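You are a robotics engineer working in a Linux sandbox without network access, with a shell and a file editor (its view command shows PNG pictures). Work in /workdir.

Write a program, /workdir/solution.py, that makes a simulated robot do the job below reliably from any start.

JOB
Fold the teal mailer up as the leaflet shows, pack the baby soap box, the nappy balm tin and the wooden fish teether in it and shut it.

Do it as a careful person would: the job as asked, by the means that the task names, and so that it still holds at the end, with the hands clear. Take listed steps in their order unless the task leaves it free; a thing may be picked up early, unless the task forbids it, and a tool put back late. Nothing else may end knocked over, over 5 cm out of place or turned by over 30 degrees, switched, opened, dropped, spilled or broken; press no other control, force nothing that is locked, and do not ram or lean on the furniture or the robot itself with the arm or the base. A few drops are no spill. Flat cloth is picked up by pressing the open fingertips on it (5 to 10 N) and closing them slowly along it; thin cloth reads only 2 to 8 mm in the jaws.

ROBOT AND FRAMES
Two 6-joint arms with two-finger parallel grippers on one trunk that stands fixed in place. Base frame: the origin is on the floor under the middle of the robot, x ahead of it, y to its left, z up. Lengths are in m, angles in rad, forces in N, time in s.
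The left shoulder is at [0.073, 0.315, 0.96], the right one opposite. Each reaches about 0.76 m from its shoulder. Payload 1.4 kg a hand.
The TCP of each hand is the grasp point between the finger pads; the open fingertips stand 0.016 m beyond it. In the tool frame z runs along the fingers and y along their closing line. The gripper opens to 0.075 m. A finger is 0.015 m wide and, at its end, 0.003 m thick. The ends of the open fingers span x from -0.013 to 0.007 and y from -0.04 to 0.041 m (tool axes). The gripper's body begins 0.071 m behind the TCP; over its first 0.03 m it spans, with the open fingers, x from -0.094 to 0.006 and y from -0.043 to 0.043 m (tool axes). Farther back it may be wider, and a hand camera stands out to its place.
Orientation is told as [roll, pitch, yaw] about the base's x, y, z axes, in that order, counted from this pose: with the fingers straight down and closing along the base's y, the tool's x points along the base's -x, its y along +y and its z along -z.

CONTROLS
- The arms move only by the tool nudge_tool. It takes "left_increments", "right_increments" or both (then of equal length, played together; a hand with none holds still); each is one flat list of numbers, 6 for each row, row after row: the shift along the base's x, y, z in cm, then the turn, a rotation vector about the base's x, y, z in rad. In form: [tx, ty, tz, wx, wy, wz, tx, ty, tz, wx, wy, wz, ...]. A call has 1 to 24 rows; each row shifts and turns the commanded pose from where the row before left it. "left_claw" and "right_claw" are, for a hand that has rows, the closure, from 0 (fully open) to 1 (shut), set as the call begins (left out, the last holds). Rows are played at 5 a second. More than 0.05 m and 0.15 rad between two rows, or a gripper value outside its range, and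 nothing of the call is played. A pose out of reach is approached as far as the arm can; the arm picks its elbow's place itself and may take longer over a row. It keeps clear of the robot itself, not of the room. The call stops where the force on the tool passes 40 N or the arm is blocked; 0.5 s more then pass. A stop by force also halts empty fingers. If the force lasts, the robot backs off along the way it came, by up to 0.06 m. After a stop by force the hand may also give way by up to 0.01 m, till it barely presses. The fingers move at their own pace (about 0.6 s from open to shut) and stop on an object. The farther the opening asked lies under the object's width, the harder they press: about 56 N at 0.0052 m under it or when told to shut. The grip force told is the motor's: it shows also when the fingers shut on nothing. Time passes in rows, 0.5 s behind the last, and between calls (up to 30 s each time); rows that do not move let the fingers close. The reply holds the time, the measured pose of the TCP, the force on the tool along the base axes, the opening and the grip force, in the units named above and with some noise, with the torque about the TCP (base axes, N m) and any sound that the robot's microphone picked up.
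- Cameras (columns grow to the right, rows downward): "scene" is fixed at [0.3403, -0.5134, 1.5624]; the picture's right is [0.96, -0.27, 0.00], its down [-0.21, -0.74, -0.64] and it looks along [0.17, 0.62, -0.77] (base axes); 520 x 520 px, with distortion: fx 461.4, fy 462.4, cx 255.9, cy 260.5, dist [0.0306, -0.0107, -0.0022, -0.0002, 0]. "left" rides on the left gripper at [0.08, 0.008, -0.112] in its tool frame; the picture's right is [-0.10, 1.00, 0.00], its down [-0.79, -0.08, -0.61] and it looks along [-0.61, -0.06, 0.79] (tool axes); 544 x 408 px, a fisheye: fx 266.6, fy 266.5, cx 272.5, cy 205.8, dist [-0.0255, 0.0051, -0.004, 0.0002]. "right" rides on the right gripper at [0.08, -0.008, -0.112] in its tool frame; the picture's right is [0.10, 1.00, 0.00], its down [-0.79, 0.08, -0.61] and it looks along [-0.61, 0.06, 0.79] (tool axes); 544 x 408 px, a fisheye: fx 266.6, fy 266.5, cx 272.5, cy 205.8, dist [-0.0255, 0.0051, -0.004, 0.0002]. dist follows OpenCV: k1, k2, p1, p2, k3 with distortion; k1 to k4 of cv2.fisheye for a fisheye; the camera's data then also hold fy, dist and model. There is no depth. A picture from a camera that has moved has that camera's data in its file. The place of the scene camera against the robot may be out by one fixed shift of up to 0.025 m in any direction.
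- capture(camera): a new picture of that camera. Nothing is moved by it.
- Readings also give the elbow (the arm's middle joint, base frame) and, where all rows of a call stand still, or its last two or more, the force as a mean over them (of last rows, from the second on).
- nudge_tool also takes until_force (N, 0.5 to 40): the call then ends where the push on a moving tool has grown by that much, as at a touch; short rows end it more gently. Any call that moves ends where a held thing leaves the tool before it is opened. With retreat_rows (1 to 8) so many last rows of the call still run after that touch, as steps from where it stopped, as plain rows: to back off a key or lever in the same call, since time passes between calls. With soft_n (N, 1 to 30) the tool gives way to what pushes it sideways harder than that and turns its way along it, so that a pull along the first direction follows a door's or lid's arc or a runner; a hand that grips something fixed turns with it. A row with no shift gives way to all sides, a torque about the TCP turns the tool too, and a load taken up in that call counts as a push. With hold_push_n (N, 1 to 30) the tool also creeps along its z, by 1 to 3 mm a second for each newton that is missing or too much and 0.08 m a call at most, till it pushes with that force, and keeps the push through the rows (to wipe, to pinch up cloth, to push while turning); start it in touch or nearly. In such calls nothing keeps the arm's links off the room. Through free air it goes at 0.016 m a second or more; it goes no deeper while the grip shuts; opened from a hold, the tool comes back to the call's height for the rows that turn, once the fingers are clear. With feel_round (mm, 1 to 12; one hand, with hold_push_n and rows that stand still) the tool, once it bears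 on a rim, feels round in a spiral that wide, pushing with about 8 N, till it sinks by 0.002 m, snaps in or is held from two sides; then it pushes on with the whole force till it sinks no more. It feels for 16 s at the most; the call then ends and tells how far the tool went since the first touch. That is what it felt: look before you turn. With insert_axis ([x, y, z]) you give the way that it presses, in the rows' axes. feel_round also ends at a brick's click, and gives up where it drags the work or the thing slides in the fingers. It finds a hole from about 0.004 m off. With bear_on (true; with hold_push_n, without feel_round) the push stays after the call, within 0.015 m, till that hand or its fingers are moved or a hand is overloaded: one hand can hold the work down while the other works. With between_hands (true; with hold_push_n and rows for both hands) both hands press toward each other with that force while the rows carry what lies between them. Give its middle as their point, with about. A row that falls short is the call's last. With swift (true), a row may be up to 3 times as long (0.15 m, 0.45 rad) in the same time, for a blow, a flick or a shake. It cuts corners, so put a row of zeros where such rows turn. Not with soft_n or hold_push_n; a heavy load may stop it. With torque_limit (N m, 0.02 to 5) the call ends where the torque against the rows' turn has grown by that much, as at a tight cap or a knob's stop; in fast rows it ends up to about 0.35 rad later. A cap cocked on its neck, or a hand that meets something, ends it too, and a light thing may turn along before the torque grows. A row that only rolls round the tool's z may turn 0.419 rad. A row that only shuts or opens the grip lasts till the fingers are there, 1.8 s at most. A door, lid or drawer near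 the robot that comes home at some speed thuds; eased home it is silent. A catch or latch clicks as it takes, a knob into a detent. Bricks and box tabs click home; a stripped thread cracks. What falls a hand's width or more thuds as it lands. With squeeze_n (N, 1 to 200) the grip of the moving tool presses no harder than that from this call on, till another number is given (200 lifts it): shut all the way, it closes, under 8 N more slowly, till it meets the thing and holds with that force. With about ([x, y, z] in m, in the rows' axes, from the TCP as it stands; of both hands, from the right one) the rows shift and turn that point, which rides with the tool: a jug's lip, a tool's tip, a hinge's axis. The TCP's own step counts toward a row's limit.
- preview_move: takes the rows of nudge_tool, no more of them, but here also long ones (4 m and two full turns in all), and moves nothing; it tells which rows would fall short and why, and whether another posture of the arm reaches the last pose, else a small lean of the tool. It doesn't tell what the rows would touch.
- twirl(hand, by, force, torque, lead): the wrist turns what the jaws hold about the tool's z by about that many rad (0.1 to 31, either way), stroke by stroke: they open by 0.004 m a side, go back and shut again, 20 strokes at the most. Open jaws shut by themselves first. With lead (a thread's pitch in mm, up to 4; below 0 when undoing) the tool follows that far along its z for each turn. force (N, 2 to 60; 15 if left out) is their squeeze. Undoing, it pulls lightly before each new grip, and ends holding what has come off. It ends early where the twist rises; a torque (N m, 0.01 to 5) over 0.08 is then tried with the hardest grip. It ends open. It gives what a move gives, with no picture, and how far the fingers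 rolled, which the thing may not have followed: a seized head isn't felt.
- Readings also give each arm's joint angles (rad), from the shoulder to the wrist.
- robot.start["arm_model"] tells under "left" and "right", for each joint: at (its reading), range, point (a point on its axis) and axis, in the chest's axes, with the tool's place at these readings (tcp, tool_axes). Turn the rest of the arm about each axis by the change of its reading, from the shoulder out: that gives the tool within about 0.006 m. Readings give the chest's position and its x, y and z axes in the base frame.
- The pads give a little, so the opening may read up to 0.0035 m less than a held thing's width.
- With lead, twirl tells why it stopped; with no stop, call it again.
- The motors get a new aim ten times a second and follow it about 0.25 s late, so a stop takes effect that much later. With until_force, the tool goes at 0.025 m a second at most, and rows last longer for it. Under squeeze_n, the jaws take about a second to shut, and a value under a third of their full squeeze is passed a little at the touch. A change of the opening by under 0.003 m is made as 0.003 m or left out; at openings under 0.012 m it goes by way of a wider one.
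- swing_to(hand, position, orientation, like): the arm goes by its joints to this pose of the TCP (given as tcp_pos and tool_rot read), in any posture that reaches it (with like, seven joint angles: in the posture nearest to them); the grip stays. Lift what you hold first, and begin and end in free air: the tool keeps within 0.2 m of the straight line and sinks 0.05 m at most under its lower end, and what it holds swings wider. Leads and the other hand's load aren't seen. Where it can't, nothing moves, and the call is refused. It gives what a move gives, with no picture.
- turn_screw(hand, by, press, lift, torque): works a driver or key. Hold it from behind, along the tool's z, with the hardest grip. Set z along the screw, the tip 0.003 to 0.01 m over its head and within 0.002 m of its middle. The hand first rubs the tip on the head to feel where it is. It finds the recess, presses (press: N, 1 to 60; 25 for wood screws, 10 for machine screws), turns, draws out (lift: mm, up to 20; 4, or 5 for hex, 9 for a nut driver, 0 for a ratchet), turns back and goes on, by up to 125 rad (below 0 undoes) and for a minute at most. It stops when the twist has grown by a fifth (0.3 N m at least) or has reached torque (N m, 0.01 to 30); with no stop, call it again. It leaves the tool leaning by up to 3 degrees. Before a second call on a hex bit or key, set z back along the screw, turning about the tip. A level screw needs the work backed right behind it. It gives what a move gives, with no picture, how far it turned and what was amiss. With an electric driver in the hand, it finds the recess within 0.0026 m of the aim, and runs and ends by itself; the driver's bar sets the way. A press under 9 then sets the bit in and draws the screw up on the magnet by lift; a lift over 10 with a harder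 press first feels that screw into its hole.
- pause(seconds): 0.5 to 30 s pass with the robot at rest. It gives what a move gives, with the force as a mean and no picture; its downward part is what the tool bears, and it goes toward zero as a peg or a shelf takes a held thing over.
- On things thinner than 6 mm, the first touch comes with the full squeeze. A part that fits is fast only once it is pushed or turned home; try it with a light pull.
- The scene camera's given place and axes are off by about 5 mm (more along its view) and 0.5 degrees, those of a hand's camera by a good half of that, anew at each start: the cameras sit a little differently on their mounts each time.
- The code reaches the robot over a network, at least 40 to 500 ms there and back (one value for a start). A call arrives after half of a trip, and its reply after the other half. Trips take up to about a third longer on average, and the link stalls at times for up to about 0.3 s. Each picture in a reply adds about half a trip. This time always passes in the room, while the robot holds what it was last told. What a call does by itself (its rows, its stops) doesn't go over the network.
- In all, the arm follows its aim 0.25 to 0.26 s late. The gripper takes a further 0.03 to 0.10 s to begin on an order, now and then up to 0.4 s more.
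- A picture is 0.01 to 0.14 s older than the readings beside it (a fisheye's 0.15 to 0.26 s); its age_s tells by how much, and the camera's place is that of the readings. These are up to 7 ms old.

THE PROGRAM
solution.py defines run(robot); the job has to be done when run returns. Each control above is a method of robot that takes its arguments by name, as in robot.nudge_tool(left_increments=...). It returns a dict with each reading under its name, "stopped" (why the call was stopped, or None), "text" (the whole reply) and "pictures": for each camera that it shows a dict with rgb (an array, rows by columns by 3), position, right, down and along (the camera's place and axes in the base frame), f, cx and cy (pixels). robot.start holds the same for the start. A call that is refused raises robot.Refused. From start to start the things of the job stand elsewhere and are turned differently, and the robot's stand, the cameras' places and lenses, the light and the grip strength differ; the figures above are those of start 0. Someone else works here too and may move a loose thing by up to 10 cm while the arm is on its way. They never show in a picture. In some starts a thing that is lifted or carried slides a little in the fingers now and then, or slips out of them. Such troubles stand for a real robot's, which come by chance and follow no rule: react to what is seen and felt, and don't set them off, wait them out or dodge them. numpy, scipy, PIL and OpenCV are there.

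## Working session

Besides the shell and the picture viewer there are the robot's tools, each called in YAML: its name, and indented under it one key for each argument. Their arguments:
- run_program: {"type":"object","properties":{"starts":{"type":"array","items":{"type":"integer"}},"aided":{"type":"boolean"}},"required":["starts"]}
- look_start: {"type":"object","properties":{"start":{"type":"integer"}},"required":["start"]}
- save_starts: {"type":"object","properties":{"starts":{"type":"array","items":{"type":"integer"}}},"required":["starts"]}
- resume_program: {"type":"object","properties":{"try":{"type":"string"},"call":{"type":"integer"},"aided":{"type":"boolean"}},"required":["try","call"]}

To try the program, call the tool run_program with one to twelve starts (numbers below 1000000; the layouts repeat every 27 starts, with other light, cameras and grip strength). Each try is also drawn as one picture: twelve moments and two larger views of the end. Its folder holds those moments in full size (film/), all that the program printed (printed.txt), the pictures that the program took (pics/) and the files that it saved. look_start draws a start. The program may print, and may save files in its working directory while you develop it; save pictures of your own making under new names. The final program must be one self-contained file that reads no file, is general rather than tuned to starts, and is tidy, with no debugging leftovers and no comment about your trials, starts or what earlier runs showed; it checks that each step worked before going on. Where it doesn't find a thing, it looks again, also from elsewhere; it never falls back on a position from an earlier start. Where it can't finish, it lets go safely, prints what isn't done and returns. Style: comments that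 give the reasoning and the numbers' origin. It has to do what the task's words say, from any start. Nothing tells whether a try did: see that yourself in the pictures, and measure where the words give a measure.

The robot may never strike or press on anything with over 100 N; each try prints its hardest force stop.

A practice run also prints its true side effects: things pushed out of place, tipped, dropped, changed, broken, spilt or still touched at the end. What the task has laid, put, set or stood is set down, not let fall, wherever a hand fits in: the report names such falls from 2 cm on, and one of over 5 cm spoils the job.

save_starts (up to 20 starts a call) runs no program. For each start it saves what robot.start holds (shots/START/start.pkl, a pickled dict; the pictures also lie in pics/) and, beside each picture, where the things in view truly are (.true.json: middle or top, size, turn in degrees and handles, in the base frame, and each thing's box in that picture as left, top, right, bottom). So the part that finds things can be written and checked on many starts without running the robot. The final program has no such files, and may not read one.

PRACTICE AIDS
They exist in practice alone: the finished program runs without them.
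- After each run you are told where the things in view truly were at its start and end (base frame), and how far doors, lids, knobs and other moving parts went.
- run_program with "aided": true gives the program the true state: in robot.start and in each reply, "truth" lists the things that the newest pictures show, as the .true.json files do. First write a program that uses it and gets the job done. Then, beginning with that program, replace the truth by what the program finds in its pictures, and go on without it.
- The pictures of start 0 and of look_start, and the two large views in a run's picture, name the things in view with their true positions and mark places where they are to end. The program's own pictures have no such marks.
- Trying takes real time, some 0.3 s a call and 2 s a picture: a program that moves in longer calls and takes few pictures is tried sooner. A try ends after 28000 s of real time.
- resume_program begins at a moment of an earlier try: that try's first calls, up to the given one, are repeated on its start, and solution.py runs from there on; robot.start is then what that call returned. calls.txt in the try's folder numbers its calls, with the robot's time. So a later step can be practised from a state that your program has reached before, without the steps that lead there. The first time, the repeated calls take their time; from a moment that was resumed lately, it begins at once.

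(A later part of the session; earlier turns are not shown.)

```bash
cd /workdir; cat src/p0_head.py src/p1_mailer.py src/p2_arm.py
```

```text
"""Fold the teal mailer, pack the soap box, the balm tin and the fish teether, and shut it.

Lengths are in mm, angles in degrees (joints in rad) and forces in N. The mailer's frame has its
origin on the table under the middle of the floor panel, u to the right, v towards the lid, z up.
Every move is written for the right hand; the left hand plays its mirror image.

The arms read several degrees off and give way by some mm a newton. So they are first calibrated on
the flat blank, the mailer is measured again before each fold, and a push is commanded as a place
plus the force wanted there.
"""
import re

import cv2
import numpy as np
from scipy.spatial.transform import Rotation

TABLE = 740.0  # usual table height; what is left over goes into the arms' calibration


class Failed(Exception):
    """A step did not have the effect that it should."""


# ---------------------------------------------------------------------------------- geometry

def spin(axis, rad):
    x, y, z = axis
    c, s = np.cos(rad), np.sin(rad)
    k = 1 - c
    return np.array([[c + x * x * k, x * y * k - z * s, x * z * k + y * s],
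                     [y * x * k + z * s, c + y * y * k, y * z * k - x * s],
                     [z * x * k - y * s, z * y * k + x * s, c + z * z * k]])


def rx(a):
    return spin((1, 0, 0), np.radians(a))


def ry(a):
    return spin((0, 1, 0), np.radians(a))


def rz(a):
    return spin((0, 0, 1), np.radians(a))


def from_vector(w):
    return Rotation.from_rotvec(np.array(w, float)).as_matrix()


def turn_between(A, B):
    """Rotation vector that takes the pose A to the pose B."""
    return Rotation.from_matrix(B[:3, :3] @ A[:3, :3].T).as_rotvec()


def at(p=(0, 0, 0), R=np.eye(3)):
    M = np.eye(4)
    M[:3, :3], M[:3, 3] = R, p
    return M


def about(p, R):
    """The turn R about the point p."""
    return at(p - R @ np.array(p, float), R)


def inverse(M):
    return at(-M[:3, :3].T @ M[:3, 3], M[:3, :3].T)


def apply(M, points):
    return np.asarray(points, float) @ M[:3, :3].T + M[:3, 3]


def shift(M, *d):
    return at(M[:3, 3] + d, M[:3, :3])


def backed(M, d):
    """The hand's pose M drawn back along its fingers."""
    return M @ at((0, 0, -d))


def blend(A, B, t):
    return at(A[:3, 3] + t * (B - A)[:3, 3], from_vector(t * turn_between(A, B)) @ A[:3, :3])


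def on_table(x, y, yaw):
    return at((x, y, TABLE), rz(yaw))


def yaw_of(M):
    return np.degrees(np.arctan2(M[1, 0], M[0, 0]))


def wrap(a):
    return (a + 180) % 360 - 180


def norm(v):
    return float(np.linalg.norm(v))


def attitude(camera, back=0, side=0):
    """Fingers down and the hand's camera towards the azimuth `camera` (-90 is the robot's side).

    `back` leans the hand's body towards its camera, `side` a quarter turn to the left of that.
    """
    return rz(camera) @ rx(-side) @ ry(back) @ np.diag([1.0, -1.0, -1.0])


def pose(point, *lean):
    return at(point, attitude(*lean))


# -------------------------------------------------------------------------------- the mailer

HALF = 1.4  # half the card's thickness; the creases lie in its middle


def cutting_plan():
    """Panels as name: (parent, point on the crease, its axis, outline, the outline's cut edges).

    The sizes are those of the flat blank, measured in rectified pictures. A positive angle folds
    a panel the way that the leaflet shows.
    """
    def both(half):
        return half + [(-u, v) for u, v in half[::-1]]

    plan = {
        'floor': (None, (0, 0), (1, 0), both([(103.3, -54), (103.3, 54)]), []),
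        'front': ('floor', (0, -54), (-1, 0), both([(11.5, -112.6), (99.8, -112.6), (99.8, -54)]),
                  [0, 4]),
        'back': ('floor', (0, 54), (1, 0), both([(99.8, 54), (99.8, 111.9)]), []),
        'lid': ('back', (0, 111.9), (1, 0), both([(92.3, 111.9), (92.3, 216.6)]), []),
        'tuck': ('lid', (0, 216.6), (1, 0),
                 both([(88.5, 216.6), (86.5, 254), (82, 264), (72, 269.7)]), range(7)),
    }
    ear = [(99.8, 57), (146, 57), (150.3, 61), (150.3, 94.3), (126.3, 109.1), (99.8, 110.6)]
    wing = [(92.3, 113.5), (100, 115), (110, 120), (122, 131), (133, 145.3), (141, 159),
            (141, 194), (92.3, 210.2)]
    for s, side in ((1, ' right'), (-1, ' left')):
        for name, parent, outline, cuts in (
                ('front ear', 'front', [(u, -v) for u, v in ear], range(5)),
                ('back ear', 'back', ear, range(5)),
                ('outer', 'floor', [(103.3, -56.1), (161.4, -56.1), (161.4, 56.1), (103.3, 56.1)],
                 [0, 2]),
                ('top', 'outer' + side, [(161.4, -52), (168.1, -52), (168.1, 52), (161.4, 52)], []),
                ('inner', 'top' + side,
                 [(168.1, -52.1), (224.9, -49.1), (224.9, 49.1), (168.1, 52.1)], range(3)),
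                ('wing', 'lid', wing, range(7))):
            plan[name + side] = (parent, (s * outline[0][0], 0), (0, -s),
                                 [(s * u, v) for u, v in outline], cuts)
    return {name: (parent, np.r_[point, 0.0], np.r_[axis, 0.0], np.array(outline, float), cuts)
            for name, (parent, point, axis, outline, cuts) in plan.items()}


PANELS = cutting_plan()
NAMES = list(PANELS)
MIDDLE = (0, 45, 0)  # the flat blank's centre of area
OUTLINE = np.vstack([np.c_[p[3], np.zeros(len(p[3]))] for p in PANELS.values()])


def panel(name, *angles):
    """A panel's frame, given the angles of the creases from the floor out to it."""
    if name == 'floor':
        return at((0, 0, HALF))
    parent, point, axis = PANELS[name][:3]
    return panel(parent, *angles[:-1]) @ about(point, spin(axis, np.radians(angles[-1])))


def panel_frames(angles):
    """For each panel, the transform from the flat blank's coordinates to the mailer's frame."""
    frames = {'floor': at((0, 0, HALF))}
    for name in NAMES[1:]:
        parent, point, axis = PANELS[name][:3]
        frames[name] = frames[parent] @ about(point, spin(axis, np.radians(angles.get(name, 0))))
    return frames


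def carried_by(hinge):
    """Which panels move when this crease is folded."""
    moved = {hinge}
    for name in NAMES:
        if PANELS[name][0] in moved:
            moved.add(name)
    return np.array([name in moved for name in NAMES])


def edge_samples():
    """A point every 5 mm round each panel: its panel, place, outward normal, and if it is cut."""
    rows = []
    for k, (_, _, _, outline, cuts) in enumerate(PANELS.values()):
        for i, (a, b) in enumerate(zip(outline, np.roll(outline, -1, 0))):
            out = np.array([b[1] - a[1], a[0] - b[0]]) / norm(b - a)
            out *= np.sign(out @ (a - outline.mean(0)))
            n = max(1, int(norm(b - a) / 5))
            rows += [(k, np.r_[a + (b - a) * (j + 0.5) / n, 0], np.r_[out, 0], i in cuts)
                     for j in range(n)]
    return [np.array(column) for column in zip(*rows)]


EDGE_PANEL, EDGE_POINT, EDGE_OUT, EDGE_CUT = edge_samples()


def crosses(frames, eye, points, skip=None):
    """For each point, how far along the sight line from `eye` the first panel is (1 = the point)."""
    first = np.full(len(points), np.inf)
    for k, M in enumerate(frames):
        back = inverse(M)
        o = apply(back, eye)
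        d = apply(back, points) - o
        t = -o[2] / np.where(np.abs(d[:, 2]) < 1e-9, 1e-9, d[:, 2])
        outline = PANELS[NAMES[k]][3]
        side = np.roll(outline, -1, 0) - outline
        rel = (o[:2] + t[:, None] * d[:, :2])[:, None] - outline
        area = side[:, 0] * rel[..., 1] - side[:, 1] * rel[..., 0]
        hit = (t > 0) & ((area >= 0).all(1) | (area <= 0).all(1))
        if skip is not None:
            hit &= skip != k
        first = np.where(hit, np.minimum(first, t), first)
    return first


# ---------------------------------------------------------------------------------- the arms

JOINTS = [0, 1, 3, 4, 5, 6]  # the third of the seven readings belongs to no real joint
TIP = at((2, 0, 16.5))       # the fingertips' middle in the tool frame
# Newton metres for a radian between a joint's aim and its motor, and radians that a newton metre
# bends behind the motor: found by pushing on the table.
STIFFNESS = np.array([300, 400, 350, 16, 15, 11.0])
FLEX = np.array([0.001, 0.0011, 0.0011, 0.005, 0.005, 0.005])


class Arm:
    """Kinematics of one arm, from its joints to the fingertips, and the errors of its readings."""

    def __init__(self, start, name):
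        model = start['arm_model'][name]
        chest = at(1000 * np.array(start['chest position']))
        self.zero = np.array(model['at'])[JOINTS]
        self.limits = np.array(model['range'])[JOINTS]
        self.points = apply(chest, 1000 * np.array(model['point'])[JOINTS])
        self.axes = np.array(model['axis'], float)[JOINTS]
        self.axes /= np.linalg.norm(self.axes, axis=1, keepdims=True)
        tool = Rotation.from_matrix(np.array(model['tool_axes']).T).as_matrix()
        self.tool = chest @ at(1000 * np.array(model['tcp']), tool) @ TIP
        self.errors = USUAL_ERRORS.copy()
        # With all joints at zero the arm stands upright, which shows its link lengths.
        M, p, axes = self.forward(np.zeros(6))
        wrist, forearm = np.r_[p[5, 0], p[4, 1:]], p[3] - p[2]
        self.sense = np.sign(axes[0, 2])
        self.shoulder = np.array([p[1, 0] - p[0, 0], p[1, 2]])
        self.links = p[2, 2] - p[1, 2], np.hypot(forearm[0], forearm[2]), wrist[2] - p[3, 2]
        self.crank = np.arctan2(forearm[0], forearm[2])
        self.wrist = apply(inverse(M), wrist)

    def forward(self, q):
        """The fingertips' pose, and a point on each joint's axis with its direction."""
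        R, p, points, axes = np.eye(3), np.zeros(3), [], []
        for point, axis, angle in zip(self.points, self.axes, q - self.zero):
            points.append(R @ point + p)
            axes.append(R @ axis)
            R = R @ spin(axis, angle)
            p = points[-1] - R @ point
        return at(p, R) @ self.tool, np.array(points), np.array(axes)

    def solve(self, M):
        """Joints for the pose M, and the margin to the nearest limit (below 0: out of reach)."""
        upper, fore, last = self.links
        wrist = apply(M, self.wrist)
        out = wrist[:2] - self.points[0, :2]
        azimuth = np.arctan2(out[1], out[0])
        R = spin((0, 0, 1), -azimuth) @ M[:3, :3]
        z = R[:, 2]
        pitch = np.arctan2(z[0], z[2]) % (2 * np.pi)
        aim = np.array([norm(out) - last * np.sin(pitch), wrist[2] - last * np.cos(pitch)])
        aim -= self.shoulder
        bend = np.arccos(np.clip((aim @ aim - upper ** 2 - fore ** 2) / (2 * upper * fore), -1, 1))
        lift = np.arctan2(*aim) - np.arctan2(fore * np.sin(bend), upper + fore * np.cos(bend))
        elbow = bend - self.crank
        x = np.array([np.cos(pitch), 0, -np.sin(pitch)])
        roll = np.arctan2(np.cross(x, R[:, 0]) @ z, x @ R[:, 0])
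        q = np.array([self.sense * azimuth, lift, elbow, pitch - lift - elbow,
                      np.arccos(np.clip(self.sense * z[1], -1, 1)), self.sense * roll])
        slack = np.minimum(q - self.limits[:, 0], self.limits[:, 1] - q).min()
        return q, min(slack, (upper + fore - norm(aim)) / 125)

    def levers(self, q):
        """Metres that the fingertips move for a radian of each joint."""
        M, points, axes = self.forward(q)
        return np.cross(axes, M[:3, 3] - points) / 1000

    def weights(self, q):
        """Gravity's torque on each joint; rough masses will do, as the calibration scales it."""
        M, p, axes = self.forward(q)
        centres = np.array([(p[1] + p[2]) / 2, (p[2] + p[3]) / 2, p[4], p[5],
                            apply(M, (-46, 0, -100))])
        loads = np.outer([1.4, 1.0, 0.45, 0.4, 0.6], [0, 0, -0.0098])
        return np.array([axes[i] @ np.cross(centres - p[i], loads)[max(i - 1, 0):].sum(0)
                         for i in range(6)])

    def misreading(self, q):
        return self.errors[OFFSETS] + self.errors[BENDING] * self.weights(q)

    def stand(self):
        """How the arm's foot truly stands against its drawing."""
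        return shift(about(self.points[0], from_vector([*self.errors[TILT], 0])), *self.errors[FOOT])

    def truly(self, q):
        """The fingertips' true pose when the joints read q."""
        return self.stand() @ self.forward(q + self.misreading(q))[0]

    def camera(self):
        """The camera's true pose against its drawing."""
        return at(self.errors[LENS], from_vector(self.errors[GAZE]))


# An arm's errors: its camera's place (mm) and aim, its foot's place (mm) and tilt, each joint's
# zero, and its bending (rad for a newton metre); with their means and spreads on such arms.
LENS, GAZE, FOOT, TILT, OFFSETS, BENDING = np.split(np.arange(23), [3, 6, 9, 11, 17])
USUAL_ERRORS = np.r_[np.zeros(10), -0.015, 0, 0.008, -0.004, 0, 0, 0,
                     0, 0.0004, 0.0009, 0.0063, 0.009, 0]
ERROR_SPREAD = np.r_[[3] * 3, [0.005] * 3, 8, 5, 3, 0.005, 0.01, [0.012] * 3, [0.04] * 3,
                     1e-5, 0.0003, 0.0003, 0.001, 0.002, 1e-5]
```

```bash
cd /workdir; cat src/p4_hand.py src/p6_fold.py
```

```text
# ------------------------------------------------------------------------------------ moving

FREE = np.zeros(3)
ROW = (30, 0.125)  # mm and rad in one row, safely under the robot's limits
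HOME = on_table(400, 0, -90)  # where both arms reach all of the mailer
REST = pose((330, -40, 200), -90, 5)  # beside it, out of the other arm's way


class Hand:
    """One hand. Poses are its fingertips', in the mailer's frame, mirrored for the left hand."""

    def __init__(self, rig, name):
        self.rig, self.name, self.side = rig, name, ' ' + name
        self.arm = Arm(rig.robot.start, name)
        self.flip = np.diag([1.0 if name == 'right' else -1.0, 1, 1, 1])
        self.sag = np.zeros(3)  # how far the arm comes to rest from its command
        self.restart()

    def restart(self):
        """Take the measured pose as the command, as the robot does after a stop."""
        self.command, self.aim, self.push = self.read(), self.place(), FREE

    def read(self):
        reply = self.rig.reply
        R = Rotation.from_euler('xyz', reply[self.name + '_tool_rot']).as_matrix()
        return at(1000 * np.array(reply[self.name + '_tcp_pos']), R @ np.diag([-1.0, 1, -1]))

    def joints(self):
        return self.arm.solve(self.read() @ TIP)[0]

    def load(self):
        reply = self.rig.reply
        return np.array(reply.get(self.name + '_mean force', reply[self.name + '_wrist_force']))

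    def place(self):
        """Where the fingertips truly are, in the base frame."""
        q, load = self.joints(), self.load()
        load = load * np.clip(norm(load) / 3 - 1, 0, 1)  # the first 3 N are joint friction
        return self.arm.truly(q + FLEX * (self.arm.levers(q) @ load))

    def axes(self):
        return (self.rig.box @ self.flip)[:3, :3]

    def to_base(self, M):
        return self.rig.box @ self.flip @ M @ np.diag([1, self.flip[0, 0], 1, 1])

    def to_own(self, M):
        return self.flip @ inverse(self.rig.box) @ M @ np.diag([1, self.flip[0, 0], 1, 1])

    def fixed(self, M):
        """The pose that M would be with the mailer at HOME."""
        return self.flip @ inverse(self.rig.box) @ HOME @ self.flip @ M

    def goal(self):
        return self.to_own(self.aim)

    def tip(self):
        return self.to_own(self.place())[:3, 3]

    def force(self):
        return self.axes().T @ self.load()

    def opening(self):
        return 1000 * self.rig.reply[self.name + '_opening']

    def margin(self, *poses):
        """The least room that these poses leave to the joints' limits and the robot's trunk."""
        room = []
        for M in map(self.to_base, poses):
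            corners = apply(M, [(78, 0, -128), (-46, 0, -206), (-92, 0, -96)])
            trunk = np.maximum(corners[:, 0] - 190, corners[:, 2] - 920).min()
            room += [self.arm.solve(inverse(self.arm.stand()) @ M)[1], trunk / 125]
        return min(room)

    def order(self, M, push):
        """The command that brings the fingertips to M (base frame) while they push with `push`."""
        true, margin = self.arm.solve(inverse(self.arm.stand()) @ M)
        if margin < -0.1:
            raise Failed('a pose is out of the reach of the %s arm' % self.name)
        q = true - self.arm.misreading(true - self.arm.misreading(true))
        q += (1 / STIFFNESS + FLEX) * (self.arm.levers(q) @ push)
        return shift(self.arm.forward(q)[0] @ inverse(TIP), *-self.sag)

    def plan(self, keys, step):
        """Commands through the keys, each a pose or a (pose, force), `step` mm apart."""
        rows = []
        for key in keys:
            M, push = key if isinstance(key, tuple) else (key, FREE)
            M, push, A = self.to_base(M), self.axes() @ push, self.aim
            n = int(np.ceil(max(1, norm((M - A)[:3, 3]) / step, norm(push - self.push) / 5,
                                norm(turn_between(A, M)) / min(0.12, 0.012 * step))))
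            rows += [self.order(blend(A, M, t), self.push + t * (push - self.push))
                     for t in np.arange(1, n + 1) / n]
            self.aim, self.push = M, push
        return rows

    def move(self, *keys, step=10, jaws=None, **options):
        self.rig.play({self: self.plan(keys, step)}, {self: jaws}, **options)

    def travel(self, *keys, jaws=None):
        """A quick move through free air, which also shows how far the arm sags."""
        self.move(*keys, step=35, jaws=jaws)
        self.sag = self.sag + 0.3 * ((self.read() - self.command)[:3, 3] - self.sag)

    def arc(self, M):
        """The way to M by even joint turns, which stays within reach, kept from dipping."""
        a, b = self.arm.solve(self.aim)[0], self.arm.solve(self.to_base(M))[0]
        n, floor = int(np.abs(b - a).max() / 0.3) + 1, min(self.goal()[2, 3], M[2, 3])
        keys = [self.to_own(self.arm.forward(a + (b - a) * i / n)[0]) for i in range(1, n)]
        return [shift(K, 0, 0, max(0, floor - K[2, 3])) for K in keys] + [M]

    def fly(self, M, jaws=None):
        self.travel(*self.arc(M), jaws=jaws)

    def rise(self, z):
        if self.goal()[2, 3] < z:
            self.move(shift(self.goal(), 0, 0, z - self.goal()[2, 3]), step=20)

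    def rest(self):
        if norm((self.goal() - self.fixed(REST))[:3, 3]) > 20:
            self.rise(130)
            self.fly(self.fixed(REST))

    def grip(self, jaws, **options):
        self.rig.play({self: [self.command]}, {self: jaws}, **options)

    def holds_card(self):
        return 1.2 < self.opening() < 5

    def pinch(self, what):
        self.grip(0)
        if not self.holds_card():
            raise Failed('the %s hand missed the %s' % (self.name, what))

    def withdraw(self, jaws, distance):
        self.grip(jaws)
        self.move(backed(self.goal(), distance), step=12)

    def press_on(self, M, press):
        """Hold the card down with shut fingertips."""
        self.rise(M[2, 3] + 30)
        self.fly(shift(M, 0, 0, 30), jaws=0)
        self.touch(M, press)

    def touch(self, M, press):
        """Step down until the fingers bear near M, press there, and return the pose of the touch."""
        self.move(shift(M, 0, 0, 5))
        idle = min(2, self.force()[2])
        for z in np.arange(2, -14, -2.5):
            self.move(shift(M, 0, 0, z))
            if self.force()[2] > max(7, idle + 6):  # clear of the joints' friction
                break
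        M = at(self.tip(), M[:3, :3])
        self.aim, self.push = self.to_base(M), -self.load()
        self.move((M, (0, 0, -press)))
        return M

    def follow(self, M, push, most=14):
        """Go to M against a crease; return the push that should make up for the lag, and the lag."""
        self.move((M, push), step=8)
        lag = M[:3, 3] - self.tip()
        levers = self.arm.levers(self.joints()) @ self.axes()
        give = 1000 * levers.T @ (levers * (1 / STIFFNESS + FLEX)[:, None])
        push = push + 0.8 * np.linalg.solve(give + np.eye(3), lag)
        return push * min(1, most / (norm(push) + 1e-9)), norm(lag)

    def parts(self, own_camera):
        """The arm as convex parts in the base frame, for masking it in pictures."""
        M, parts = self.place(), hand_parts(self.opening())
        if own_camera:
            return [apply(M, part) for part in parts]
        parts.append(block((-20, 98), (-22, 22), (-108, -150)))
        cube, joints = block(*[(-42, 42)] * 3), self.arm.forward(self.joints())[1]
        return ([apply(M, part) for part in parts]
                + [np.vstack([a + cube, b + cube]) for a, b in zip(joints[1:], joints[2:])])


class Rig:
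    """The robot's two hands and cameras, and what is known of the mailer."""

    def __init__(self, robot):
        self.robot, self.reply = robot, robot.start
        self.box, self.angles = HOME, {}
        self.left, self.right = self.hands = Hand(self, 'left'), Hand(self, 'right')
        self.calibration, self.things = Calibration(self.hands), things_to_pack()
        self.carried, self.heard = None, ''

    def other(self, hand):
        return self.left if hand is self.right else self.right

    def call(self, control, **arguments):
        try:
            self.reply = getattr(self.robot, control)(**arguments)
        except self.robot.Refused as refusal:
            raise Failed('the robot refused a move: %s' % refusal)
        self.heard += ' '.join(re.findall(r'heard: (.*)', self.reply['text']))

    def play(self, paths, jaws, **options):
        """Send the hands' commands as rows of increments, 24 at a time."""
        paths = {hand: list(path) for hand, path in paths.items()}
        while any(paths.values()):
            arguments, sent = {}, {}
            for hand, path in paths.items():
                sent[hand] = rows = [hand.command]
                while path and len(rows) <= 24:
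                    A, B = rows[-1], path[0]
                    size = max(norm((B - A)[:3, 3]) / ROW[0], norm(turn_between(A, B)) / ROW[1])
                    rows.append(path.pop(0) if size <= 1 else blend(A, B, 1 / np.ceil(size)))
            for hand, rows in sent.items():
                rows += rows[-1:] * (max(map(len, sent.values())) - len(rows))
                arguments[hand.name + '_increments'] = [
                    float(x) for A, B in zip(rows, rows[1:])
                    for x in np.r_[(B - A)[:3, 3] / 10, turn_between(A, B)]]
                if jaws.get(hand) is not None:
                    arguments[hand.name + '_claw'] = float(1 - np.clip(jaws[hand], 0, 75) / 75)
            self.call('nudge_tool', **arguments, **options)
            for hand, rows in sent.items():
                hand.command = rows[-1]
            text = self.reply['text']
            if 'held thing left' in text and not self.carried:
                # Card sliding out of the fingers stops both arms; take up the rest of the rows.
                row = int(re.search(r'stopped in row (\d+)', text).group(1))
                for hand in self.hands:
                    paths[hand] = sent.get(hand, [hand.command] * (row + 1))[row:] + paths.get(hand, [])
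                    hand.command = hand.read()
            elif self.reply['stopped'] or 'short' in text:
                for hand in self.hands:
                    hand.restart()
                raise Failed('a move was stopped (%s)' % (self.reply['stopped'] or 'it fell short'))

    def view(self, hand):
        """A picture from this hand at rest, its camera placed by the arm's calibration."""
        self.call('pause', seconds=0.5)  # the picture is up to 0.26 s older than the readings
        picture = self.robot.capture(camera=hand.name)['pictures'][hand.name]
        axes = Rotation.from_matrix(np.c_[picture['right'], picture['down'], picture['along']])
        hand.mount = inverse(hand.read() @ TIP) @ at(1000 * np.array(picture['position']),
                                                     axes.as_matrix())
        view = View(picture, hand.place() @ hand.mount @ hand.arm.camera())
        for other in self.hands:
            for part in other.parts(other is hand):
                view.hide(part)
        return view


# ----------------------------------------------------------------------------------- folding
# A crease springs back by 13 degrees and by two fifths of the rest, so each is folded far beyond
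# its place, or else held there by the next panel.

OVERVIEW = pose((160, -50, 180), -90, 5)  # sees the whole mailer, from beside the raised lid


def look(rig, hand, spreads, M=OVERVIEW, slide=8):
    """Measure the mailer's place and the creases named in `spreads` from the pose M."""
    if M is not None:
        hand.fly(M)
    view = rig.view(hand)
    fit = Fit(view, rig.box, rig.angles, spreads, slide)
    rig.box, rig.angles = fit.box, fit.angles
    return fit


def by_wing(angle, radius, level, side):
    """Shut fingertips on a circle round the crease of the flat lid's wing."""
    return pose((92.3, 172, level) + ry(-angle) @ (radius, 0, 0), -90, 17, side)


def lift_wing(rig):
    """Raise a lid wing, which is short enough to be rubbed up, as a handle for the back wall."""
    hand = rig.right
    rig.left.press_on(pose((-10, 165, 4), -20, 40), 20)
    # Pressed against the cut edge, 49 mm from the crease, the fingertips take it up by friction.
    hand.fly(by_wing(0, 58, 40, 12), jaws=0)
    level = hand.touch(by_wing(0, 58, 0, 12), 3)[2, 3]
    hand.move((by_wing(0, 47, level, 12), (-3, 0, -3)), step=3)
    edge = hand.tip()[0] - 92.3
    hand.move((by_wing(0, edge, level, 12), (-10, 0, -2)))
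    hand.move(*[(by_wing(a, edge, level, 12), ry(-a) @ (-10, 0, 0)) for a in range(7, 43, 7)], step=3)
    hand.move(by_wing(42, edge + 10, level, 12), by_wing(42, edge + 14, level + 20, 12), step=6)
    # That leaves a gap under it, for a leaning hand to go in and sweep it over.
    hand.travel(by_wing(30, 70, 0, 45))
    level = hand.touch(by_wing(0, 57, 0, 45), 2)[2, 3]
    hand.move((by_wing(0, 44, level, 45), (0, 0, -1)), step=4)
    hand.move(*[by_wing(a, r, level, 45) for a, r in ((15, 41), (30, 39), (50, 37), (98, 36))], step=5)
    hand.move(*[by_wing(a, r, level, 45) for a, r in ((70, 36), (40, 38), (35, 70))], step=8)
    rig.angles['wing right'] = 48
    look(rig, hand, {'wing right': 20}, pose((170, 110, 100), -90, 10, 10))
    if rig.angles['wing right'] < 30:
        raise Failed('the lid wing has not come up')


def on_wing(back, lid, wing, lean, out=0):
    """A fork on the wing, its tips 20 mm from the crease; `lean` swings the hand in its plane."""
    grip = pose((124.3 + out, 168, 0), -90, lean, 90)
    return panel('wing right', back, lid, wing) @ backed(grip, -12)


# Back wall, lid, wing and lean on the way over: the lid trails, as its crease bends under the pull.
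OVER_THE_BACK = [(18, -3, 44, 17), (38, -12, 40, 14), (58, -24, 34, 5), (80, -35, 26, -8),
                 (100, -42, 16, -18), (120, -47, 6, -24), (140, -52, -4, -28),
                 (155, -58, -12, -28), (168, -66, -16, -28), (176, -72, -16, -28)]


def raise_back(rig):
    """Pull the lid by its wing right over the floor, which leaves the back wall standing."""
    hand = rig.right
    rig.left.press_on(pose((20, -38, 4), 0, 15, -45), 22)
    look(rig, hand, {'wing right': 8}, None, slide=4)
    wing = rig.angles['wing right']
    hand.fly(on_wing(0, 0, wing, 17, 45), jaws=20)
    hand.move(on_wing(0, 0, wing, 17), step=6)
    hand.pinch('lid wing')
    push, aside = FREE, 0
    for key in OVER_THE_BACK + OVER_THE_BACK[-1:]:
        push, _ = hand.follow(shift(on_wing(*key), aside, 0, 0), push * (0, 1, 1), most=24)
        # Along the crease the hand gives way, or it would drag the blank from under the other.
        aside += 0.25 * hand.force()[0] * (abs(hand.force()[0]) > 3)
        if not hand.holds_card():
            raise Failed('the lid wing slipped out of the fingers')
    hand.move((shift(on_wing(150, -58, -10, -26), aside, 0, 0), push / 3),
              shift(on_wing(120, -44, 5, -22), aside, 0, 0), on_wing(100, -36, 25, -14),
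              on_wing(90, -33, 45, -5))
    hand.withdraw(25, 45)
    rig.angles.update({'back': 85, 'lid': -25, 'wing right': 10,
                       'back ear right': -40, 'back ear left': -40})
    look(rig, hand, {'back': 10, 'lid': 10, 'wing right': 15, 'back ear right': 20, 'back ear left': 20})
    if rig.angles['back'] < 70:
        raise Failed('the back wall does not stand')


def on_front(front, height=36):
    """A fork on the front wall, `height` from its crease, leaning out to the hand's own side."""
    return panel('front', front) @ pose((45, -54 - height, 0), 0, 30, -90)


def tipped(angle, v):
    """The mailer tipped backwards over the line at v on the table."""
    return about((0, v, 0), rx(-angle))


def raise_front(rig):
    """Tip the mailer by its lid, take the front wall as it comes off the table, and fold it up."""
    hand, tipper = rig.right, rig.left
    hand.fly(pose((190, -30, 190), 0, 25, -20), jaws=64)
    on_lid = apply(panel('lid', rig.angles['back'], rig.angles['lid']), [(0, 190, 45), (0, 190, 3)])
    tipper.move(shift(tipper.goal(), 0, 0, 12))
    tipper.travel(pose((0, 10, 90), 0, 15, -45), pose(on_lid[0], 0, 15, -45))
    # The back ears stand out behind the wall, so the mailer rolls over a line 30 mm behind it.
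    # Of the fingers' 55 degrees, about 15 go into the creases.
    tipper.move(*[pose(apply(tipped(a, 85), on_lid[1]), 0, 15 + a / 5.5, a / 2.2 - 45)
                  for a in range(0, 56, 11)], step=8)
    rig.angles.update({'back': rig.angles['back'] - 9, 'lid': rig.angles['lid'] - 5,
                       'back ear right': -25, 'back ear left': -25})
    view, spreads = rig.view(hand), {'back': 5, 'lid': 5, 'back ear right': 10, 'back ear left': 10}
    fit = max((Fit(view, shift(rig.box @ tipped(a, 85), slid, 0, 0), rig.angles, spreads, 1e-3, (8, 3))
               for a in (30, 38, 46) for slid in (0, 12)), key=lambda fit: fit.score)
    if not fit.good(0.6):
        raise Failed('the mailer is not tipped as it should be')
    mailer = inverse(rig.box) @ fit.error @ fit.box
    hand.travel(mailer @ on_front(0, 92))
    hand.move(mailer @ on_front(0, 33))
    hand.pinch('front wall')
    tipper.move(backed(tipper.goal(), 50), step=12)
    tipper.travel(pose((200, 30, 200), -20, 20, -20))
    rig.box = on_table(410, 0, -90)
    hand.move(*[shift(tipped(tilt, 54) @ on_front(front), 0, 0, z) for tilt, front, z in
                ((45, 0, 25), (35, 25, 20), (22, 55, 12), (8, 80, 8), (0, 90, 12))])
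    height = hand.touch(on_front(90), 8)[2, 3] - HALF
    hand.move((on_front(105, height), (0, 2, -8)), (on_front(118, height), (0, 4, -8)), step=6)
    hand.move((on_front(90, height), (0, 0, -10)))
    rig.angles.update({'front': 89, 'back': 79, 'lid': -28, 'back ear right': -20, 'back ear left': -20})
    look(rig, tipper, {'front': 5, 'back': 8, 'lid': 8, 'wing right': 8, 'back ear right': 15,
                       'back ear left': 15}, slide=12)


def hold_front(rig, hand):
    """Take the front wall and press it down, so that the other hand can work on the far side."""
    if hand.holds_card():
        return
    other = rig.other(hand)
    if other.holds_card():
        other.withdraw(24, 50)
    other.rest()
    look(rig, hand, {'front': 5, 'back': 5, 'lid': 5})
    hand.fly(on_front(rig.angles['front'], 95), jaws=30)
    hand.move(on_front(rig.angles['front']))
    hand.pinch('front wall')
    hand.touch(on_front(89), 10)


def by_front_ear(angle, out=36, up=22):
    """Shut fingertips behind the front ear, `out` from its crease and `up` from the floor."""
    point = apply(panel('front ear right', 90, angle), (99.8 + out, -54 - up, -4))
    return pose(point, -90, np.interp(angle, [0, 165], [25, -5]), 45)


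def by_back_ear(angle, back, up=24):
    """The same for the back ear; the hand leans more and more to stay clear of the lid."""
    point = apply(panel('back ear right', back, angle), (133.8, 54 + up, -4))
    turns = [0, 45, 90, 135, 165]
    return pose(point, -90, np.interp(angle, turns, [0, 10, 25, 40, 45]),
                np.interp(angle, turns, [48, 46, 40, 25, 20]))


def fold_ears(rig, hand):
    """Sweep each ear flat against its wall, from where it springs back to a right angle."""
    side = hand.side
    hold_front(rig, rig.other(hand))
    look(rig, hand, {'front': 3, 'back': 5, 'lid': 5, 'back ear' + side: 15})
    back = max(80, rig.angles['back'])
    hand.fly(shift(by_front_ear(-25), 20, 0, 70), jaws=0)
    hand.move(by_front_ear(-25), step=15)
    hand.move(*map(by_front_ear, np.linspace(0, 172, 9)))
    hand.move(*map(by_front_ear, (130, 100, 75)), shift(by_front_ear(70), 20, 0, 60), step=15)
    behind = by_back_ear(-45, back, 26)
    hand.travel(pose((180, 40, 80), -90, 5, 45), shift(behind, 40, 15, 30))
    hand.move(behind, step=15)
    hand.move(*[by_back_ear(a, back + 4) for a in np.linspace(-25, 172, 11)])
    hand.move(*[by_back_ear(a, back) for a in (130, 100, 70)], step=15)
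    if back < 86:  # the wall has been pushed over a little: set it up again from behind
        hand.move(*[pose(p, -90, 0, 60) for p in ((135, 45, 40), (135, 85, 40), (85, 83, 45))], step=15)
        hand.move(pose((85, 62, 46), -90, 0, 60), (pose((85, 58, 46), -90, 0, 60), (0, -3, 0)), step=6)
        hand.move(pose((85, 74, 45), -90, 0, 60), step=3)
        hand.move(pose((140, 78, 55), -90, 0, 60), step=15)
    # An ear that the hand has brushed outwards would stop the side wall from rising.
    hand.move(pose((160, 10, 55), -90, 10, 45), by_front_ear(30, 28, 32), step=15)
    hand.move(by_front_ear(80, 28, 32), by_front_ear(115, 28, 32))
    hand.move(by_front_ear(70, 28, 32), pose((160, -30, 70), -90, 10, 40))
    rig.angles.update({'front ear' + side: 86, 'back ear' + side: 84})
    look(rig, hand, {'front': 3, 'back': 5, 'lid': 5, 'front ear' + side: 10, 'back ear' + side: 10},
         pose((170, -20, 110), -90, 10, 20))


def by_inner_wall(outer, top, inner, side, jaws=0, out=38):
    """The inboard fingertip on the inner wall's back, `out` from its crease."""
    point = apply(panel('inner right', outer, top, inner), (168.1 + out, -10, -3))
    R = attitude(-90, 15, side)
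    return at(point + R[:, 1] * np.sign(R[0, 1]) * jaws / 2, R)


def roll_side(rig, hand):
    """Raise the side wall, roll it over the ears and squeeze it shut, so that its tabs click home."""
    holder, side = rig.other(hand), hand.side
    hold_front(rig, holder)
    held = at(holder.tip(), holder.goal()[:3, :3])

    def rolled(angle, press):
        return about((105, 0, 0), ry(angle)) @ held, (0, 0, -press)

    # Rolling the mailer by 8 degrees, which leaves no fold, lifts this side's end off the table.
    hand.fly(pose((250, -10, 70), -90, 10, 45), jaws=0)
    hand.move(pose((242, -10, 7), -90, 10, 45))
    holder.move(rolled(4, 10), rolled(8, 10))
    hand.move(pose((208, -10, 7), -90, 10, 45), pose((208, -10, 17), -90, 10, 45))
    holder.move(rolled(4, 10), rolled(0, 18))
    rig.box = shift(rig.box, *holder.axes() @ ((holder.tip() - held[:3, 3]) * (1, 1, 0)))
    hand.move(by_inner_wall(25, 0, 0, 45), by_inner_wall(40, 0, 0, 40))
    # The inboard finger folds, and the outboard one keeps the outer wall from bulging.
    hand.move(by_inner_wall(55, 0, 0, 30, 44), jaws=44, step=7)
    hand.move(by_inner_wall(75, 0, 0, 25, 44), by_inner_wall(92, 0, 0, 20, 44))
    rig.angles.update({'outer' + side: 87, 'top' + side: 7, 'inner' + side: 6,
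                       'front ear' + side: 89, 'back ear' + side: 89})
    look(rig, hand, {'front': 3, 'back': 3, 'lid': 3, 'outer' + side: 5}, None, slide=5)
    hand.move(by_inner_wall(92, 0, 0, 20, 22, 32), jaws=22, step=3)
    hand.move(*[by_inner_wall(*key, 22, 32) for key in
                ((90, 25, 10, 15), (90, 45, 22, 8), (90, 58, 33, 0))], step=6)
    # The narrow top strip folds only under a push close to it: the outboard finger gives that.
    hand.move((shift(hand.goal(), 0, 0, -8), (0, 0, -12)), step=3)
    hand.move(by_inner_wall(90, 55, 25, 0, 22, 32), step=5)
    hand.move(by_inner_wall(90, 55, 25, 0, 54, 32), jaws=54, step=6)
    hand.move(by_inner_wall(90, 85, 30, 0, 54, 32), step=5)
    hand.move(by_inner_wall(90, 95, 45, 0, 44, 34), jaws=44, step=5)
    rig.heard = ''
    hand.move(pose((83, -10, 22), -90, 20))
    for u, jaws in ((91, 27), (96, 17), (100, 10)):
        hand.move(pose((u, -10, 20), -90, 20), jaws=jaws, step=4)
    top = hand.tip()
    hand.grip(26)
    hand.move(pose(top + (0, 0, 64), -90, 20), step=20)
    hand.grip(2)
    M = hand.touch(pose((top[0] - 1, 0, 64), -90, 10), 12)
    hand.move(shift(M, 0, 0, 30))
    rig.angles.update({name + side: 90 for name in ('front ear', 'back ear', 'outer', 'top', 'inner')})
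    rig.angles.update({'front': 89, 'back': 89})
    look(rig, hand, {'back': 5, 'lid': 5, 'outer' + side: 5, 'top' + side: 10, 'inner' + side: 10})
    if 'click' not in rig.heard:
        raise Failed('the%s side wall has not locked' % side)
```

```bash
cd /workdir; cat src/p3_view.py src/p3b_things.py src/p3c_calibration.py
```

```text
# ------------------------------------------------------------------------------------ seeing

def block(xs, ys, zs):
    return np.array([(x, y, z) for x in xs for y in ys for z in zs], float)


def hand_parts(opening):
    """Convex parts of a hand in the fingertips' frame, after the sizes given for the gripper."""
    profile = [(3, 0), (-4, 0), (-44, -44), (-96, -70), (3, -40), (3, -80), (-96, -80)]
    parts = [np.array([(x, s * (opening / 2 + t), z) for x, z in profile for t in (0, 2 - 0.31 * z)])
             for s in (1, -1)]
    parts.append(block((-96, 8), np.linspace(-52, 52, 7), (-76, -98, -120)))
    parts.append(block((-78, -14), (-32, 0, 32), (-110, -160, -210)))
    return parts


class View:
    """One picture with the camera's pose, its tealness, and where the robot is in the way."""

    def __init__(self, picture, pose):
        self.lens, self.pose, self.rgb = picture, pose, picture['rgb']
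        soft = cv2.GaussianBlur(self.rgb.astype(np.float32), (0, 0), 0.7)
        # Green and blue over red, against the brightness: card reads about 0.5, in shadow too,
        # and wood, the things and the robot read 0 or less.
        self.teal = (soft[..., 1:].mean(-1) - soft[..., 0]) / (soft.mean(-1) + 12)
        self.clear = np.zeros(self.teal.shape, np.uint8)
        self.clear[3:-3, 3:-3] = 1
        if picture['model'] == 'fisheye':  # its picture ends in a circle
            rows, columns = np.indices(self.teal.shape)
            self.clear[np.hypot(columns - picture['cx'], rows - picture['cy']) > 262] = 0

    def project(self, points):
        x, y, z = np.moveaxis(apply(inverse(self.pose), points), -1, 0)
        lens, k = self.lens, self.lens['dist']
        if lens['model'] == 'fisheye':
            r = np.hypot(x, y) + 1e-9
            t = np.minimum(np.arctan2(r, z), 1.5)
            scale = t * np.polyval([k[3], k[2], k[1], k[0], 1], t * t) / r
        else:
            z = np.maximum(z, 1)
            scale = np.polyval([k[1], k[0], 1], np.minimum((x * x + y * y) / (z * z), 1)) / z
        return np.stack([lens['f'] * x * scale + lens['cx'], lens['fy'] * y * scale + lens['cy']], -1)

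    def hide(self, part):
        if apply(inverse(self.pose), part)[:, 2].max() > 20:
            hull = cv2.convexHull(np.int32(np.clip(self.project(part), -2000, 2000)))
            cv2.fillConvexPoly(self.clear, hull, 0)
            cv2.polylines(self.clear, [hull], True, 0, 7)

    @staticmethod
    def sample(image, pixels):
        pixels = np.float32(pixels)
        return cv2.remap(image, pixels[..., 0], pixels[..., 1], cv2.INTER_LINEAR)

    def rectify(self, image, plane, size, step):
        """`image` seen square on to the plane z = 0 of a frame, rows along its y."""
        u, v = np.meshgrid(*[(np.arange(n) - (n - 1) / 2) * step for n in size])
        return self.sample(image, self.project(apply(plane, np.stack([u, v, 0 * u], -1))))


class Fit:
    """The folded mailer laid over one picture by its edges, where teal ends.

    The unknowns are the mailer's place on the table, a small error of the camera's pose, and the
    creases named in `spreads`; each is tied to its first guess by its spread.
    """

    def __init__(self, view, box, angles, spreads, slide, camera=(1.5, 0.35), start=None):
        self.view, self.guess, self.hinges = view, (box, angles), list(spreads)
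        self.spread = np.r_[slide, slide, slide / 2.5, [camera[0]] * 3, [camera[1]] * 3,
                            list(spreads.values())]
        self.x = np.zeros(len(self.spread)) if start is None else start * self.spread
        for doubt in (1, 0.8, 0.6, 0.4, 0.25, 0.15, 0.08, 0.04, 0.02):
            self.improve(doubt)
        self.place()
        self.score = (np.where(self.matched, 1, -0.5).sum()
                      - 2 * np.sum((self.x / self.spread) ** 2))

    def place(self):
        x, (box, angles) = self.x, self.guess
        self.box = shift(box @ at(R=rz(x[2])), x[0], x[1], 0)
        self.angles = {**angles, **{h: angles.get(h, 0) + d for h, d in zip(self.hinges, x[9:])}}
        # Moving the mailer about the camera is the same as moving the camera the other way.
        self.error = shift(about(self.view.pose[:3, 3], from_vector(np.radians(x[6:9]))), *x[3:6])
        return np.array([self.error @ self.box @ M for M in panel_frames(self.angles).values()])

    def edges(self, frames):
        """The edge samples that the camera should see, with their pixels and outward normals."""
        view, eye, M = self.view, self.view.pose[:3, 3], frames[EDGE_PANEL]
        points = np.einsum('nij,nj->ni', M[:, :3, :3], EDGE_POINT) + M[:, :3, 3]
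        out, face = np.einsum('nij,nj->ni', M[:, :3, :3], EDGE_OUT), M[:, :3, 2]
        sight = points - eye
        range_ = np.linalg.norm(sight, axis=1)
        sight /= range_[:, None]
        facing = (face * sight).sum(1)
        across = np.cross(np.cross(face, out), sight)
        across /= np.linalg.norm(across, axis=1, keepdims=True) + 1e-9
        across *= np.sign((across * out).sum(1))[:, None]
        # A cut edge is brown, so teal ends at the near face; a crease is teal all round.
        points += HALF * np.where(EDGE_CUT[:, None], -np.sign(facing)[:, None] * face, across)
        pixel = range_ / view.lens['f']
        seen = crosses(frames, eye, points, EDGE_PANEL) > 1 - 4 / range_
        alone = np.isinf(crosses(frames, eye, points + across * (2 + 3 * pixel)[:, None]))
        brown = EDGE_CUT & (-(out * sight).sum(1) * 2 * HALF > 1.5 * pixel)
        brown &= crosses(frames, eye, points + 3 * out, EDGE_PANEL) > 1 + 4 / range_
        pixels = view.project(points)
        free = view.sample(view.clear, pixels[None])[0] > 0
        use = np.flatnonzero(seen & (alone | brown) & free & (np.abs(facing) > 0.07))
        points, pixels = points[use], pixels[use]
        slope = np.stack([view.project(points + e) - pixels for e in np.eye(3)], -1)
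        along = np.einsum('nij,nj->ni', slope, np.cross(face, out)[use])
        normals = along[:, ::-1] * [1, -1] / (np.linalg.norm(along, axis=1, keepdims=True) + 1e-9)
        gain = np.einsum('ni,nij->nj', normals, slope)
        sign = np.sign((gain * across[use]).sum(1))[:, None]
        return EDGE_PANEL[use], points, pixels, normals * sign, gain * sign

    def improve(self, doubt):
        frames = self.place()
        self.panels, points, pixels, normals, gain = self.edges(frames)
        self.matched, self.doubt = np.zeros(len(points), bool), np.diag(self.spread ** 2)
        if len(points) < 5:
            return

        def swing(axis, point):
            return np.radians((gain * np.cross(axis, points - point)).sum(1))

        columns = [gain[:, 0], gain[:, 1], swing((0, 0, 1), self.box[:3, 3]), *gain.T]
        columns += [swing(axis, self.view.pose[:3, 3]) for axis in np.eye(3)]
        for hinge in self.hinges:
            M, (_, point, axis, _, _) = frames[NAMES.index(hinge)], PANELS[hinge]
            columns.append(swing(M[:3, :3] @ axis, apply(M, point)) * carried_by(hinge)[self.panels])
        J = np.array(columns).T

        # Seek each edge along its normal, as far as the doubt that is left could have moved it.
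        reach = np.clip(doubt * np.linalg.norm(J * self.spread, axis=1), 1.5, 25)
        steps = np.arange(-int(2 * reach.max()) - 2, int(2 * reach.max()) + 2.1, 0.5)
        line = pixels[:, None] + steps[:, None] * normals[:, None]
        teal, clear = self.view.sample(self.view.teal, line), self.view.sample(self.view.clear, line)
        teal = np.clip(teal, -0.1, 0.5)
        drop = (teal[:, :-6] - teal[:, 6:]) * (teal[:, :-6] > 0.15) * clear[:, :-6] * clear[:, 6:]
        steps = steps[3:-3]
        best = np.argmax(drop * np.exp(-0.5 * (steps / reach[:, None]) ** 2), 1)
        near = drop * (np.abs(steps - steps[best, None]) <= 2)
        found = near.max(1) > 0.15
        miss = (near ** 2 @ steps) / ((near ** 2).sum(1) + 1e-9)

        # Neighbouring samples err together, so four of them count as one with a pixel's error.
        left, prior = miss, np.diag(self.spread ** -2.0)
        for width in (1, 0.6, 0.4):
            weight = found / (1 + (left / (1 + width * reach)) ** 2) ** 2 / (4 + reach ** 2)
            inform = J.T @ (J * weight[:, None]) + prior
            step = np.linalg.solve(inform, J.T @ (weight * miss) - prior @ self.x)
            left = miss - J @ step
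        self.x = self.x + step
        self.matched = found & (np.abs(left) < 1.5)
        self.doubt, self.pixels = np.linalg.inv(inform), pixels

    def good(self, share):
        return self.matched.sum() >= max(40, share * len(self.matched))

    def support(self, name):
        """How many edge samples of this panel were found, and how many should have been."""
        mine = self.panels == NAMES.index(name)
        return int(self.matched[mine].sum()), int(mine.sum())


def find_blank(view):
    """The flat blank's rough pose: its shape is slid and turned over the rectified table."""
    step, half = 6.0, 47  # the blank reaches 250 mm from its middle
    centre, size = (480, 50), (2 * half + 121,) * 2
    plane = at((*centre, TABLE + 2 * HALF))
    teal = view.rectify(view.teal, plane, size, step)
    vote = np.where(teal > 0.15, 1, -1) * (view.rectify(view.clear, plane, size, step) > 0)
    best = (-np.inf,)
    for yaw in range(0, 360, 4):
        shape = np.zeros((2 * half + 1,) * 2, np.uint8)
        for panel in PANELS.values():
            corners = (panel[3] - MIDDLE[:2]) @ rz(yaw)[:2, :2].T / step + half
            cv2.fillPoly(shape, [np.int32(corners * 16)], 1, shift=4)
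        template = 2.0 * shape - cv2.dilate(shape, np.ones((9, 9), np.uint8))
        scores = cv2.matchTemplate(np.float32(vote), np.float32(template), cv2.TM_CCORR)
        _, score, _, corner = cv2.minMaxLoc(scores)
        if score > best[0]:
            middle = centre + (np.array(corner) + half - (size[0] - 1) / 2) * step
            best = score, on_table(*middle, yaw) @ inverse(at(MIDDLE))
    return best[1]


class Thing:
    """A thing to pack: its outline about its middle, long side along x, and where it lies."""

    HEIGHT = 18.5

    def __init__(self, name, half, tint, width, slot):
        self.name, self.width, self.slot = name, width, slot
        self.outline = np.array(half + [(x, -y) for x, y in half[::-1]], float)
        self.tint = np.array(tint, np.float32)  # how it stands out from wood, in Lab
        self.round = len(half) > 10
        self.pose, self.packed = None, False

    def stencils(self, yaw, drop, step):
        """Its edges by doubled direction, and its face against a ring round it.

        `drop` is how far its foot seems shifted from its top, which shows one side wall.
        """
        half = int(62 / step)
        corners = self.outline @ rz(yaw)[:2, :2].T
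        edges = np.zeros((2 * half + 1,) * 2 + (2,), np.float32)
        for a, b in zip(corners, np.roll(corners, -1, 0)):
            out = np.array([b[1] - a[1], a[0] - b[0]]) / norm(b - a)
            line = a + (b - a) * np.linspace(0, 1, int(2 * norm(b - a) / step) + 2)[:, None]
            doubled = np.array([out[0] ** 2 - out[1] ** 2, 2 * out[0] * out[1]])
            walled = out @ drop > 3
            for moved, weight in ((drop, 0.4 * walled), (0, 1 - 0.3 * walled)):
                x, y = np.int32(np.round((line + moved) / step + half)).clip(0, 2 * half).T
                np.add.at(edges, (y, x), doubled * weight * norm(b - a) / len(line))
        face = np.zeros(edges.shape[:2], np.uint8)
        cv2.fillPoly(face, [np.int32((corners / step + half) * 16)], 1, shift=4)
        ring = cv2.dilate(face, np.ones((2 * int(14 / step) + 1,) * 2, np.uint8)) - face
        return edges / np.linalg.norm(edges, axis=2).sum(), face / face.sum(), ring / ring.sum()

    def match(self, view, centre, radius, step, yaws):
        """The best score, up to 1.5, and pose for its top face within `radius` of `centre`."""
        n = 2 * (int(radius / step) + int(62 / step)) + 1
        rgb, teal, clear = (view.rectify(image, at(centre), (n, n), step)
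                            for image in (view.rgb, view.teal, view.clear))
        lab = np.float32(cv2.cvtColor(rgb, cv2.COLOR_RGB2LAB))
        soft = cv2.GaussianBlur(lab * np.float32([0.5, 1.5, 1.5]), (0, 0), 0.8)
        gy, gx = np.gradient(soft, axis=(0, 1))
        xx, xy, yy = [(a * b).sum(-1) * (clear > 0) for a, b in ((gx, gx), (gx, gy), (gy, gy))]
        grain = np.dstack([xx - yy, 2 * xy]) / (xx + yy + 6 * step)[..., None]
        grain = np.float32(np.dstack([grain, teal > 0.1]))  # a teal face counts against it
        tint = lab @ self.tint
        bare = (teal < 0.1) & (clear > 0)
        tint = np.float32(np.where(bare, tint, np.median(tint[bare]) if bare.any() else 0))
        eye = view.pose[:3, 3] - centre
        drop = eye[:2] * self.HEIGHT / (eye[2] + self.HEIGHT)
        best = (-np.inf, None)
        for yaw in yaws[:1] if self.round else yaws:
            edges, face, ring = self.stencils(yaw, drop, step)
            stands_out = cv2.matchTemplate(tint, np.float32(face - ring), cv2.TM_CCORR)
            scores = cv2.matchTemplate(grain, np.float32(np.dstack([edges, -face])), cv2.TM_CCORR)
            _, score, _, corner = cv2.minMaxLoc(scores + 0.5 * np.tanh(stands_out / 8))
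            if score > best[0]:
                offset = (np.array(corner) - int(radius / step)) * step
                best = score, at((*(centre[:2] + offset), centre[2] - self.HEIGHT), rz(yaw))
        return best

    def seek(self, view, near, radius):
        """Its score and pose, sought on the level of the point `near`: roughly, then finely."""
        top = np.array([0, 0, self.HEIGHT])
        _, rough = self.match(view, near + top, radius, 3.0, np.arange(0, 360, 8))
        return self.match(view, rough[:3, 3] + top, 14, 1.0, yaw_of(rough) + np.arange(-8, 9, 2))


def things_to_pack():
    """Soap and fish lie crosswise at the mailer's ends, and the tin goes between them last."""
    disc = [(25 * np.cos(a), 25 * np.sin(a)) for a in np.radians(np.arange(7.5, 180, 15))]
    fish = [(44, 2), (25, 21), (20, 23), (14, 22), (-22.5, 6), (-40, 17.5), (-44, 15)]
    return [Thing('baby soap box', [(37.5, 24), (-37.5, 24)], (0, -0.3, 0.7), 48, 42),
            Thing('wooden fish teether', fish, (0.08, -0.3, 0.8), 38, 42),
            Thing('nappy balm tin', disc, (0.05, 0.8, -0.5), 48, 0)]


class Calibration:
    """A Kalman filter over both arms' errors and the flat blank's place (x, y, yaw)."""

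    UNMODELLED = np.diag([0.3] * 3 + [0.06] * 3) ** 2  # mm and degrees that the model leaves over

    def __init__(self, hands):
        self.hands, self.blank = hands, None
        self.spread = np.r_[ERROR_SPREAD, ERROR_SPREAD, 100, 100, 30]
        self.doubt = np.diag(self.spread ** 2)

    def forget_blank(self):
        self.doubt[-3:] = self.doubt[:, -3:] = 0
        self.doubt[-3:, -3:] = np.diag(self.spread[-3:] ** 2)

    def adopt(self, x):
        self.hands[0].arm.errors, self.hands[1].arm.errors = np.split(x[:-3], 2)
        self.blank = on_table(*x[-3:])

    def learn(self, hand, fit):
        """Take in one picture; refuse it if the blank can't be where it was thought to be."""
        seen, q = inverse(fit.error @ fit.box) @ fit.view.pose, hand.joints()

        def miss(x):
            self.adopt(x)
            A, B = self.blank @ seen, hand.arm.truly(q) @ hand.mount @ hand.arm.camera()
            return np.r_[(B - A)[:3, 3], np.degrees(turn_between(A, B))]

        blank = fit.box if self.blank is None else self.blank
        x = prior = np.r_[self.hands[0].arm.errors, self.hands[1].arm.errors, blank[:2, 3],
                          yaw_of(blank)]
        for _ in range(3):
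            now, steps = miss(x), 1e-3 * self.spread
            H = np.array([miss(x + step) - now for step in np.diag(steps)]).T / steps
            expected = H @ self.doubt @ H.T + fit.doubt[3:9, 3:9] / 3 + self.UNMODELLED
            gain = self.doubt @ H.T @ np.linalg.inv(expected)
            news = now + H @ (prior - x)
            x = prior - gain @ news
        self.surprise = news @ np.linalg.solve(expected, news)  # about 6 by chance
        self.adopt(x if self.surprise < 60 else prior)
        if self.surprise < 60:
            self.doubt = self.doubt - gain @ expected @ gain.T
        return self.surprise < 60

    def sight(self, hand, view):
        """Find the flat blank in a picture and learn from it."""
        fit = None if self.blank is None else Fit(view, self.blank, {}, {}, 1e-3, (12, 2.5))
        if fit is None or not fit.good(0.75):
            fit = Fit(view, find_blank(view), {}, {}, 1e-3, (12, 2.5))
        if not fit.good(0.75):
            return False
        if self.learn(hand, fit):
            return True
        self.forget_blank()
        return self.learn(hand, fit)
```

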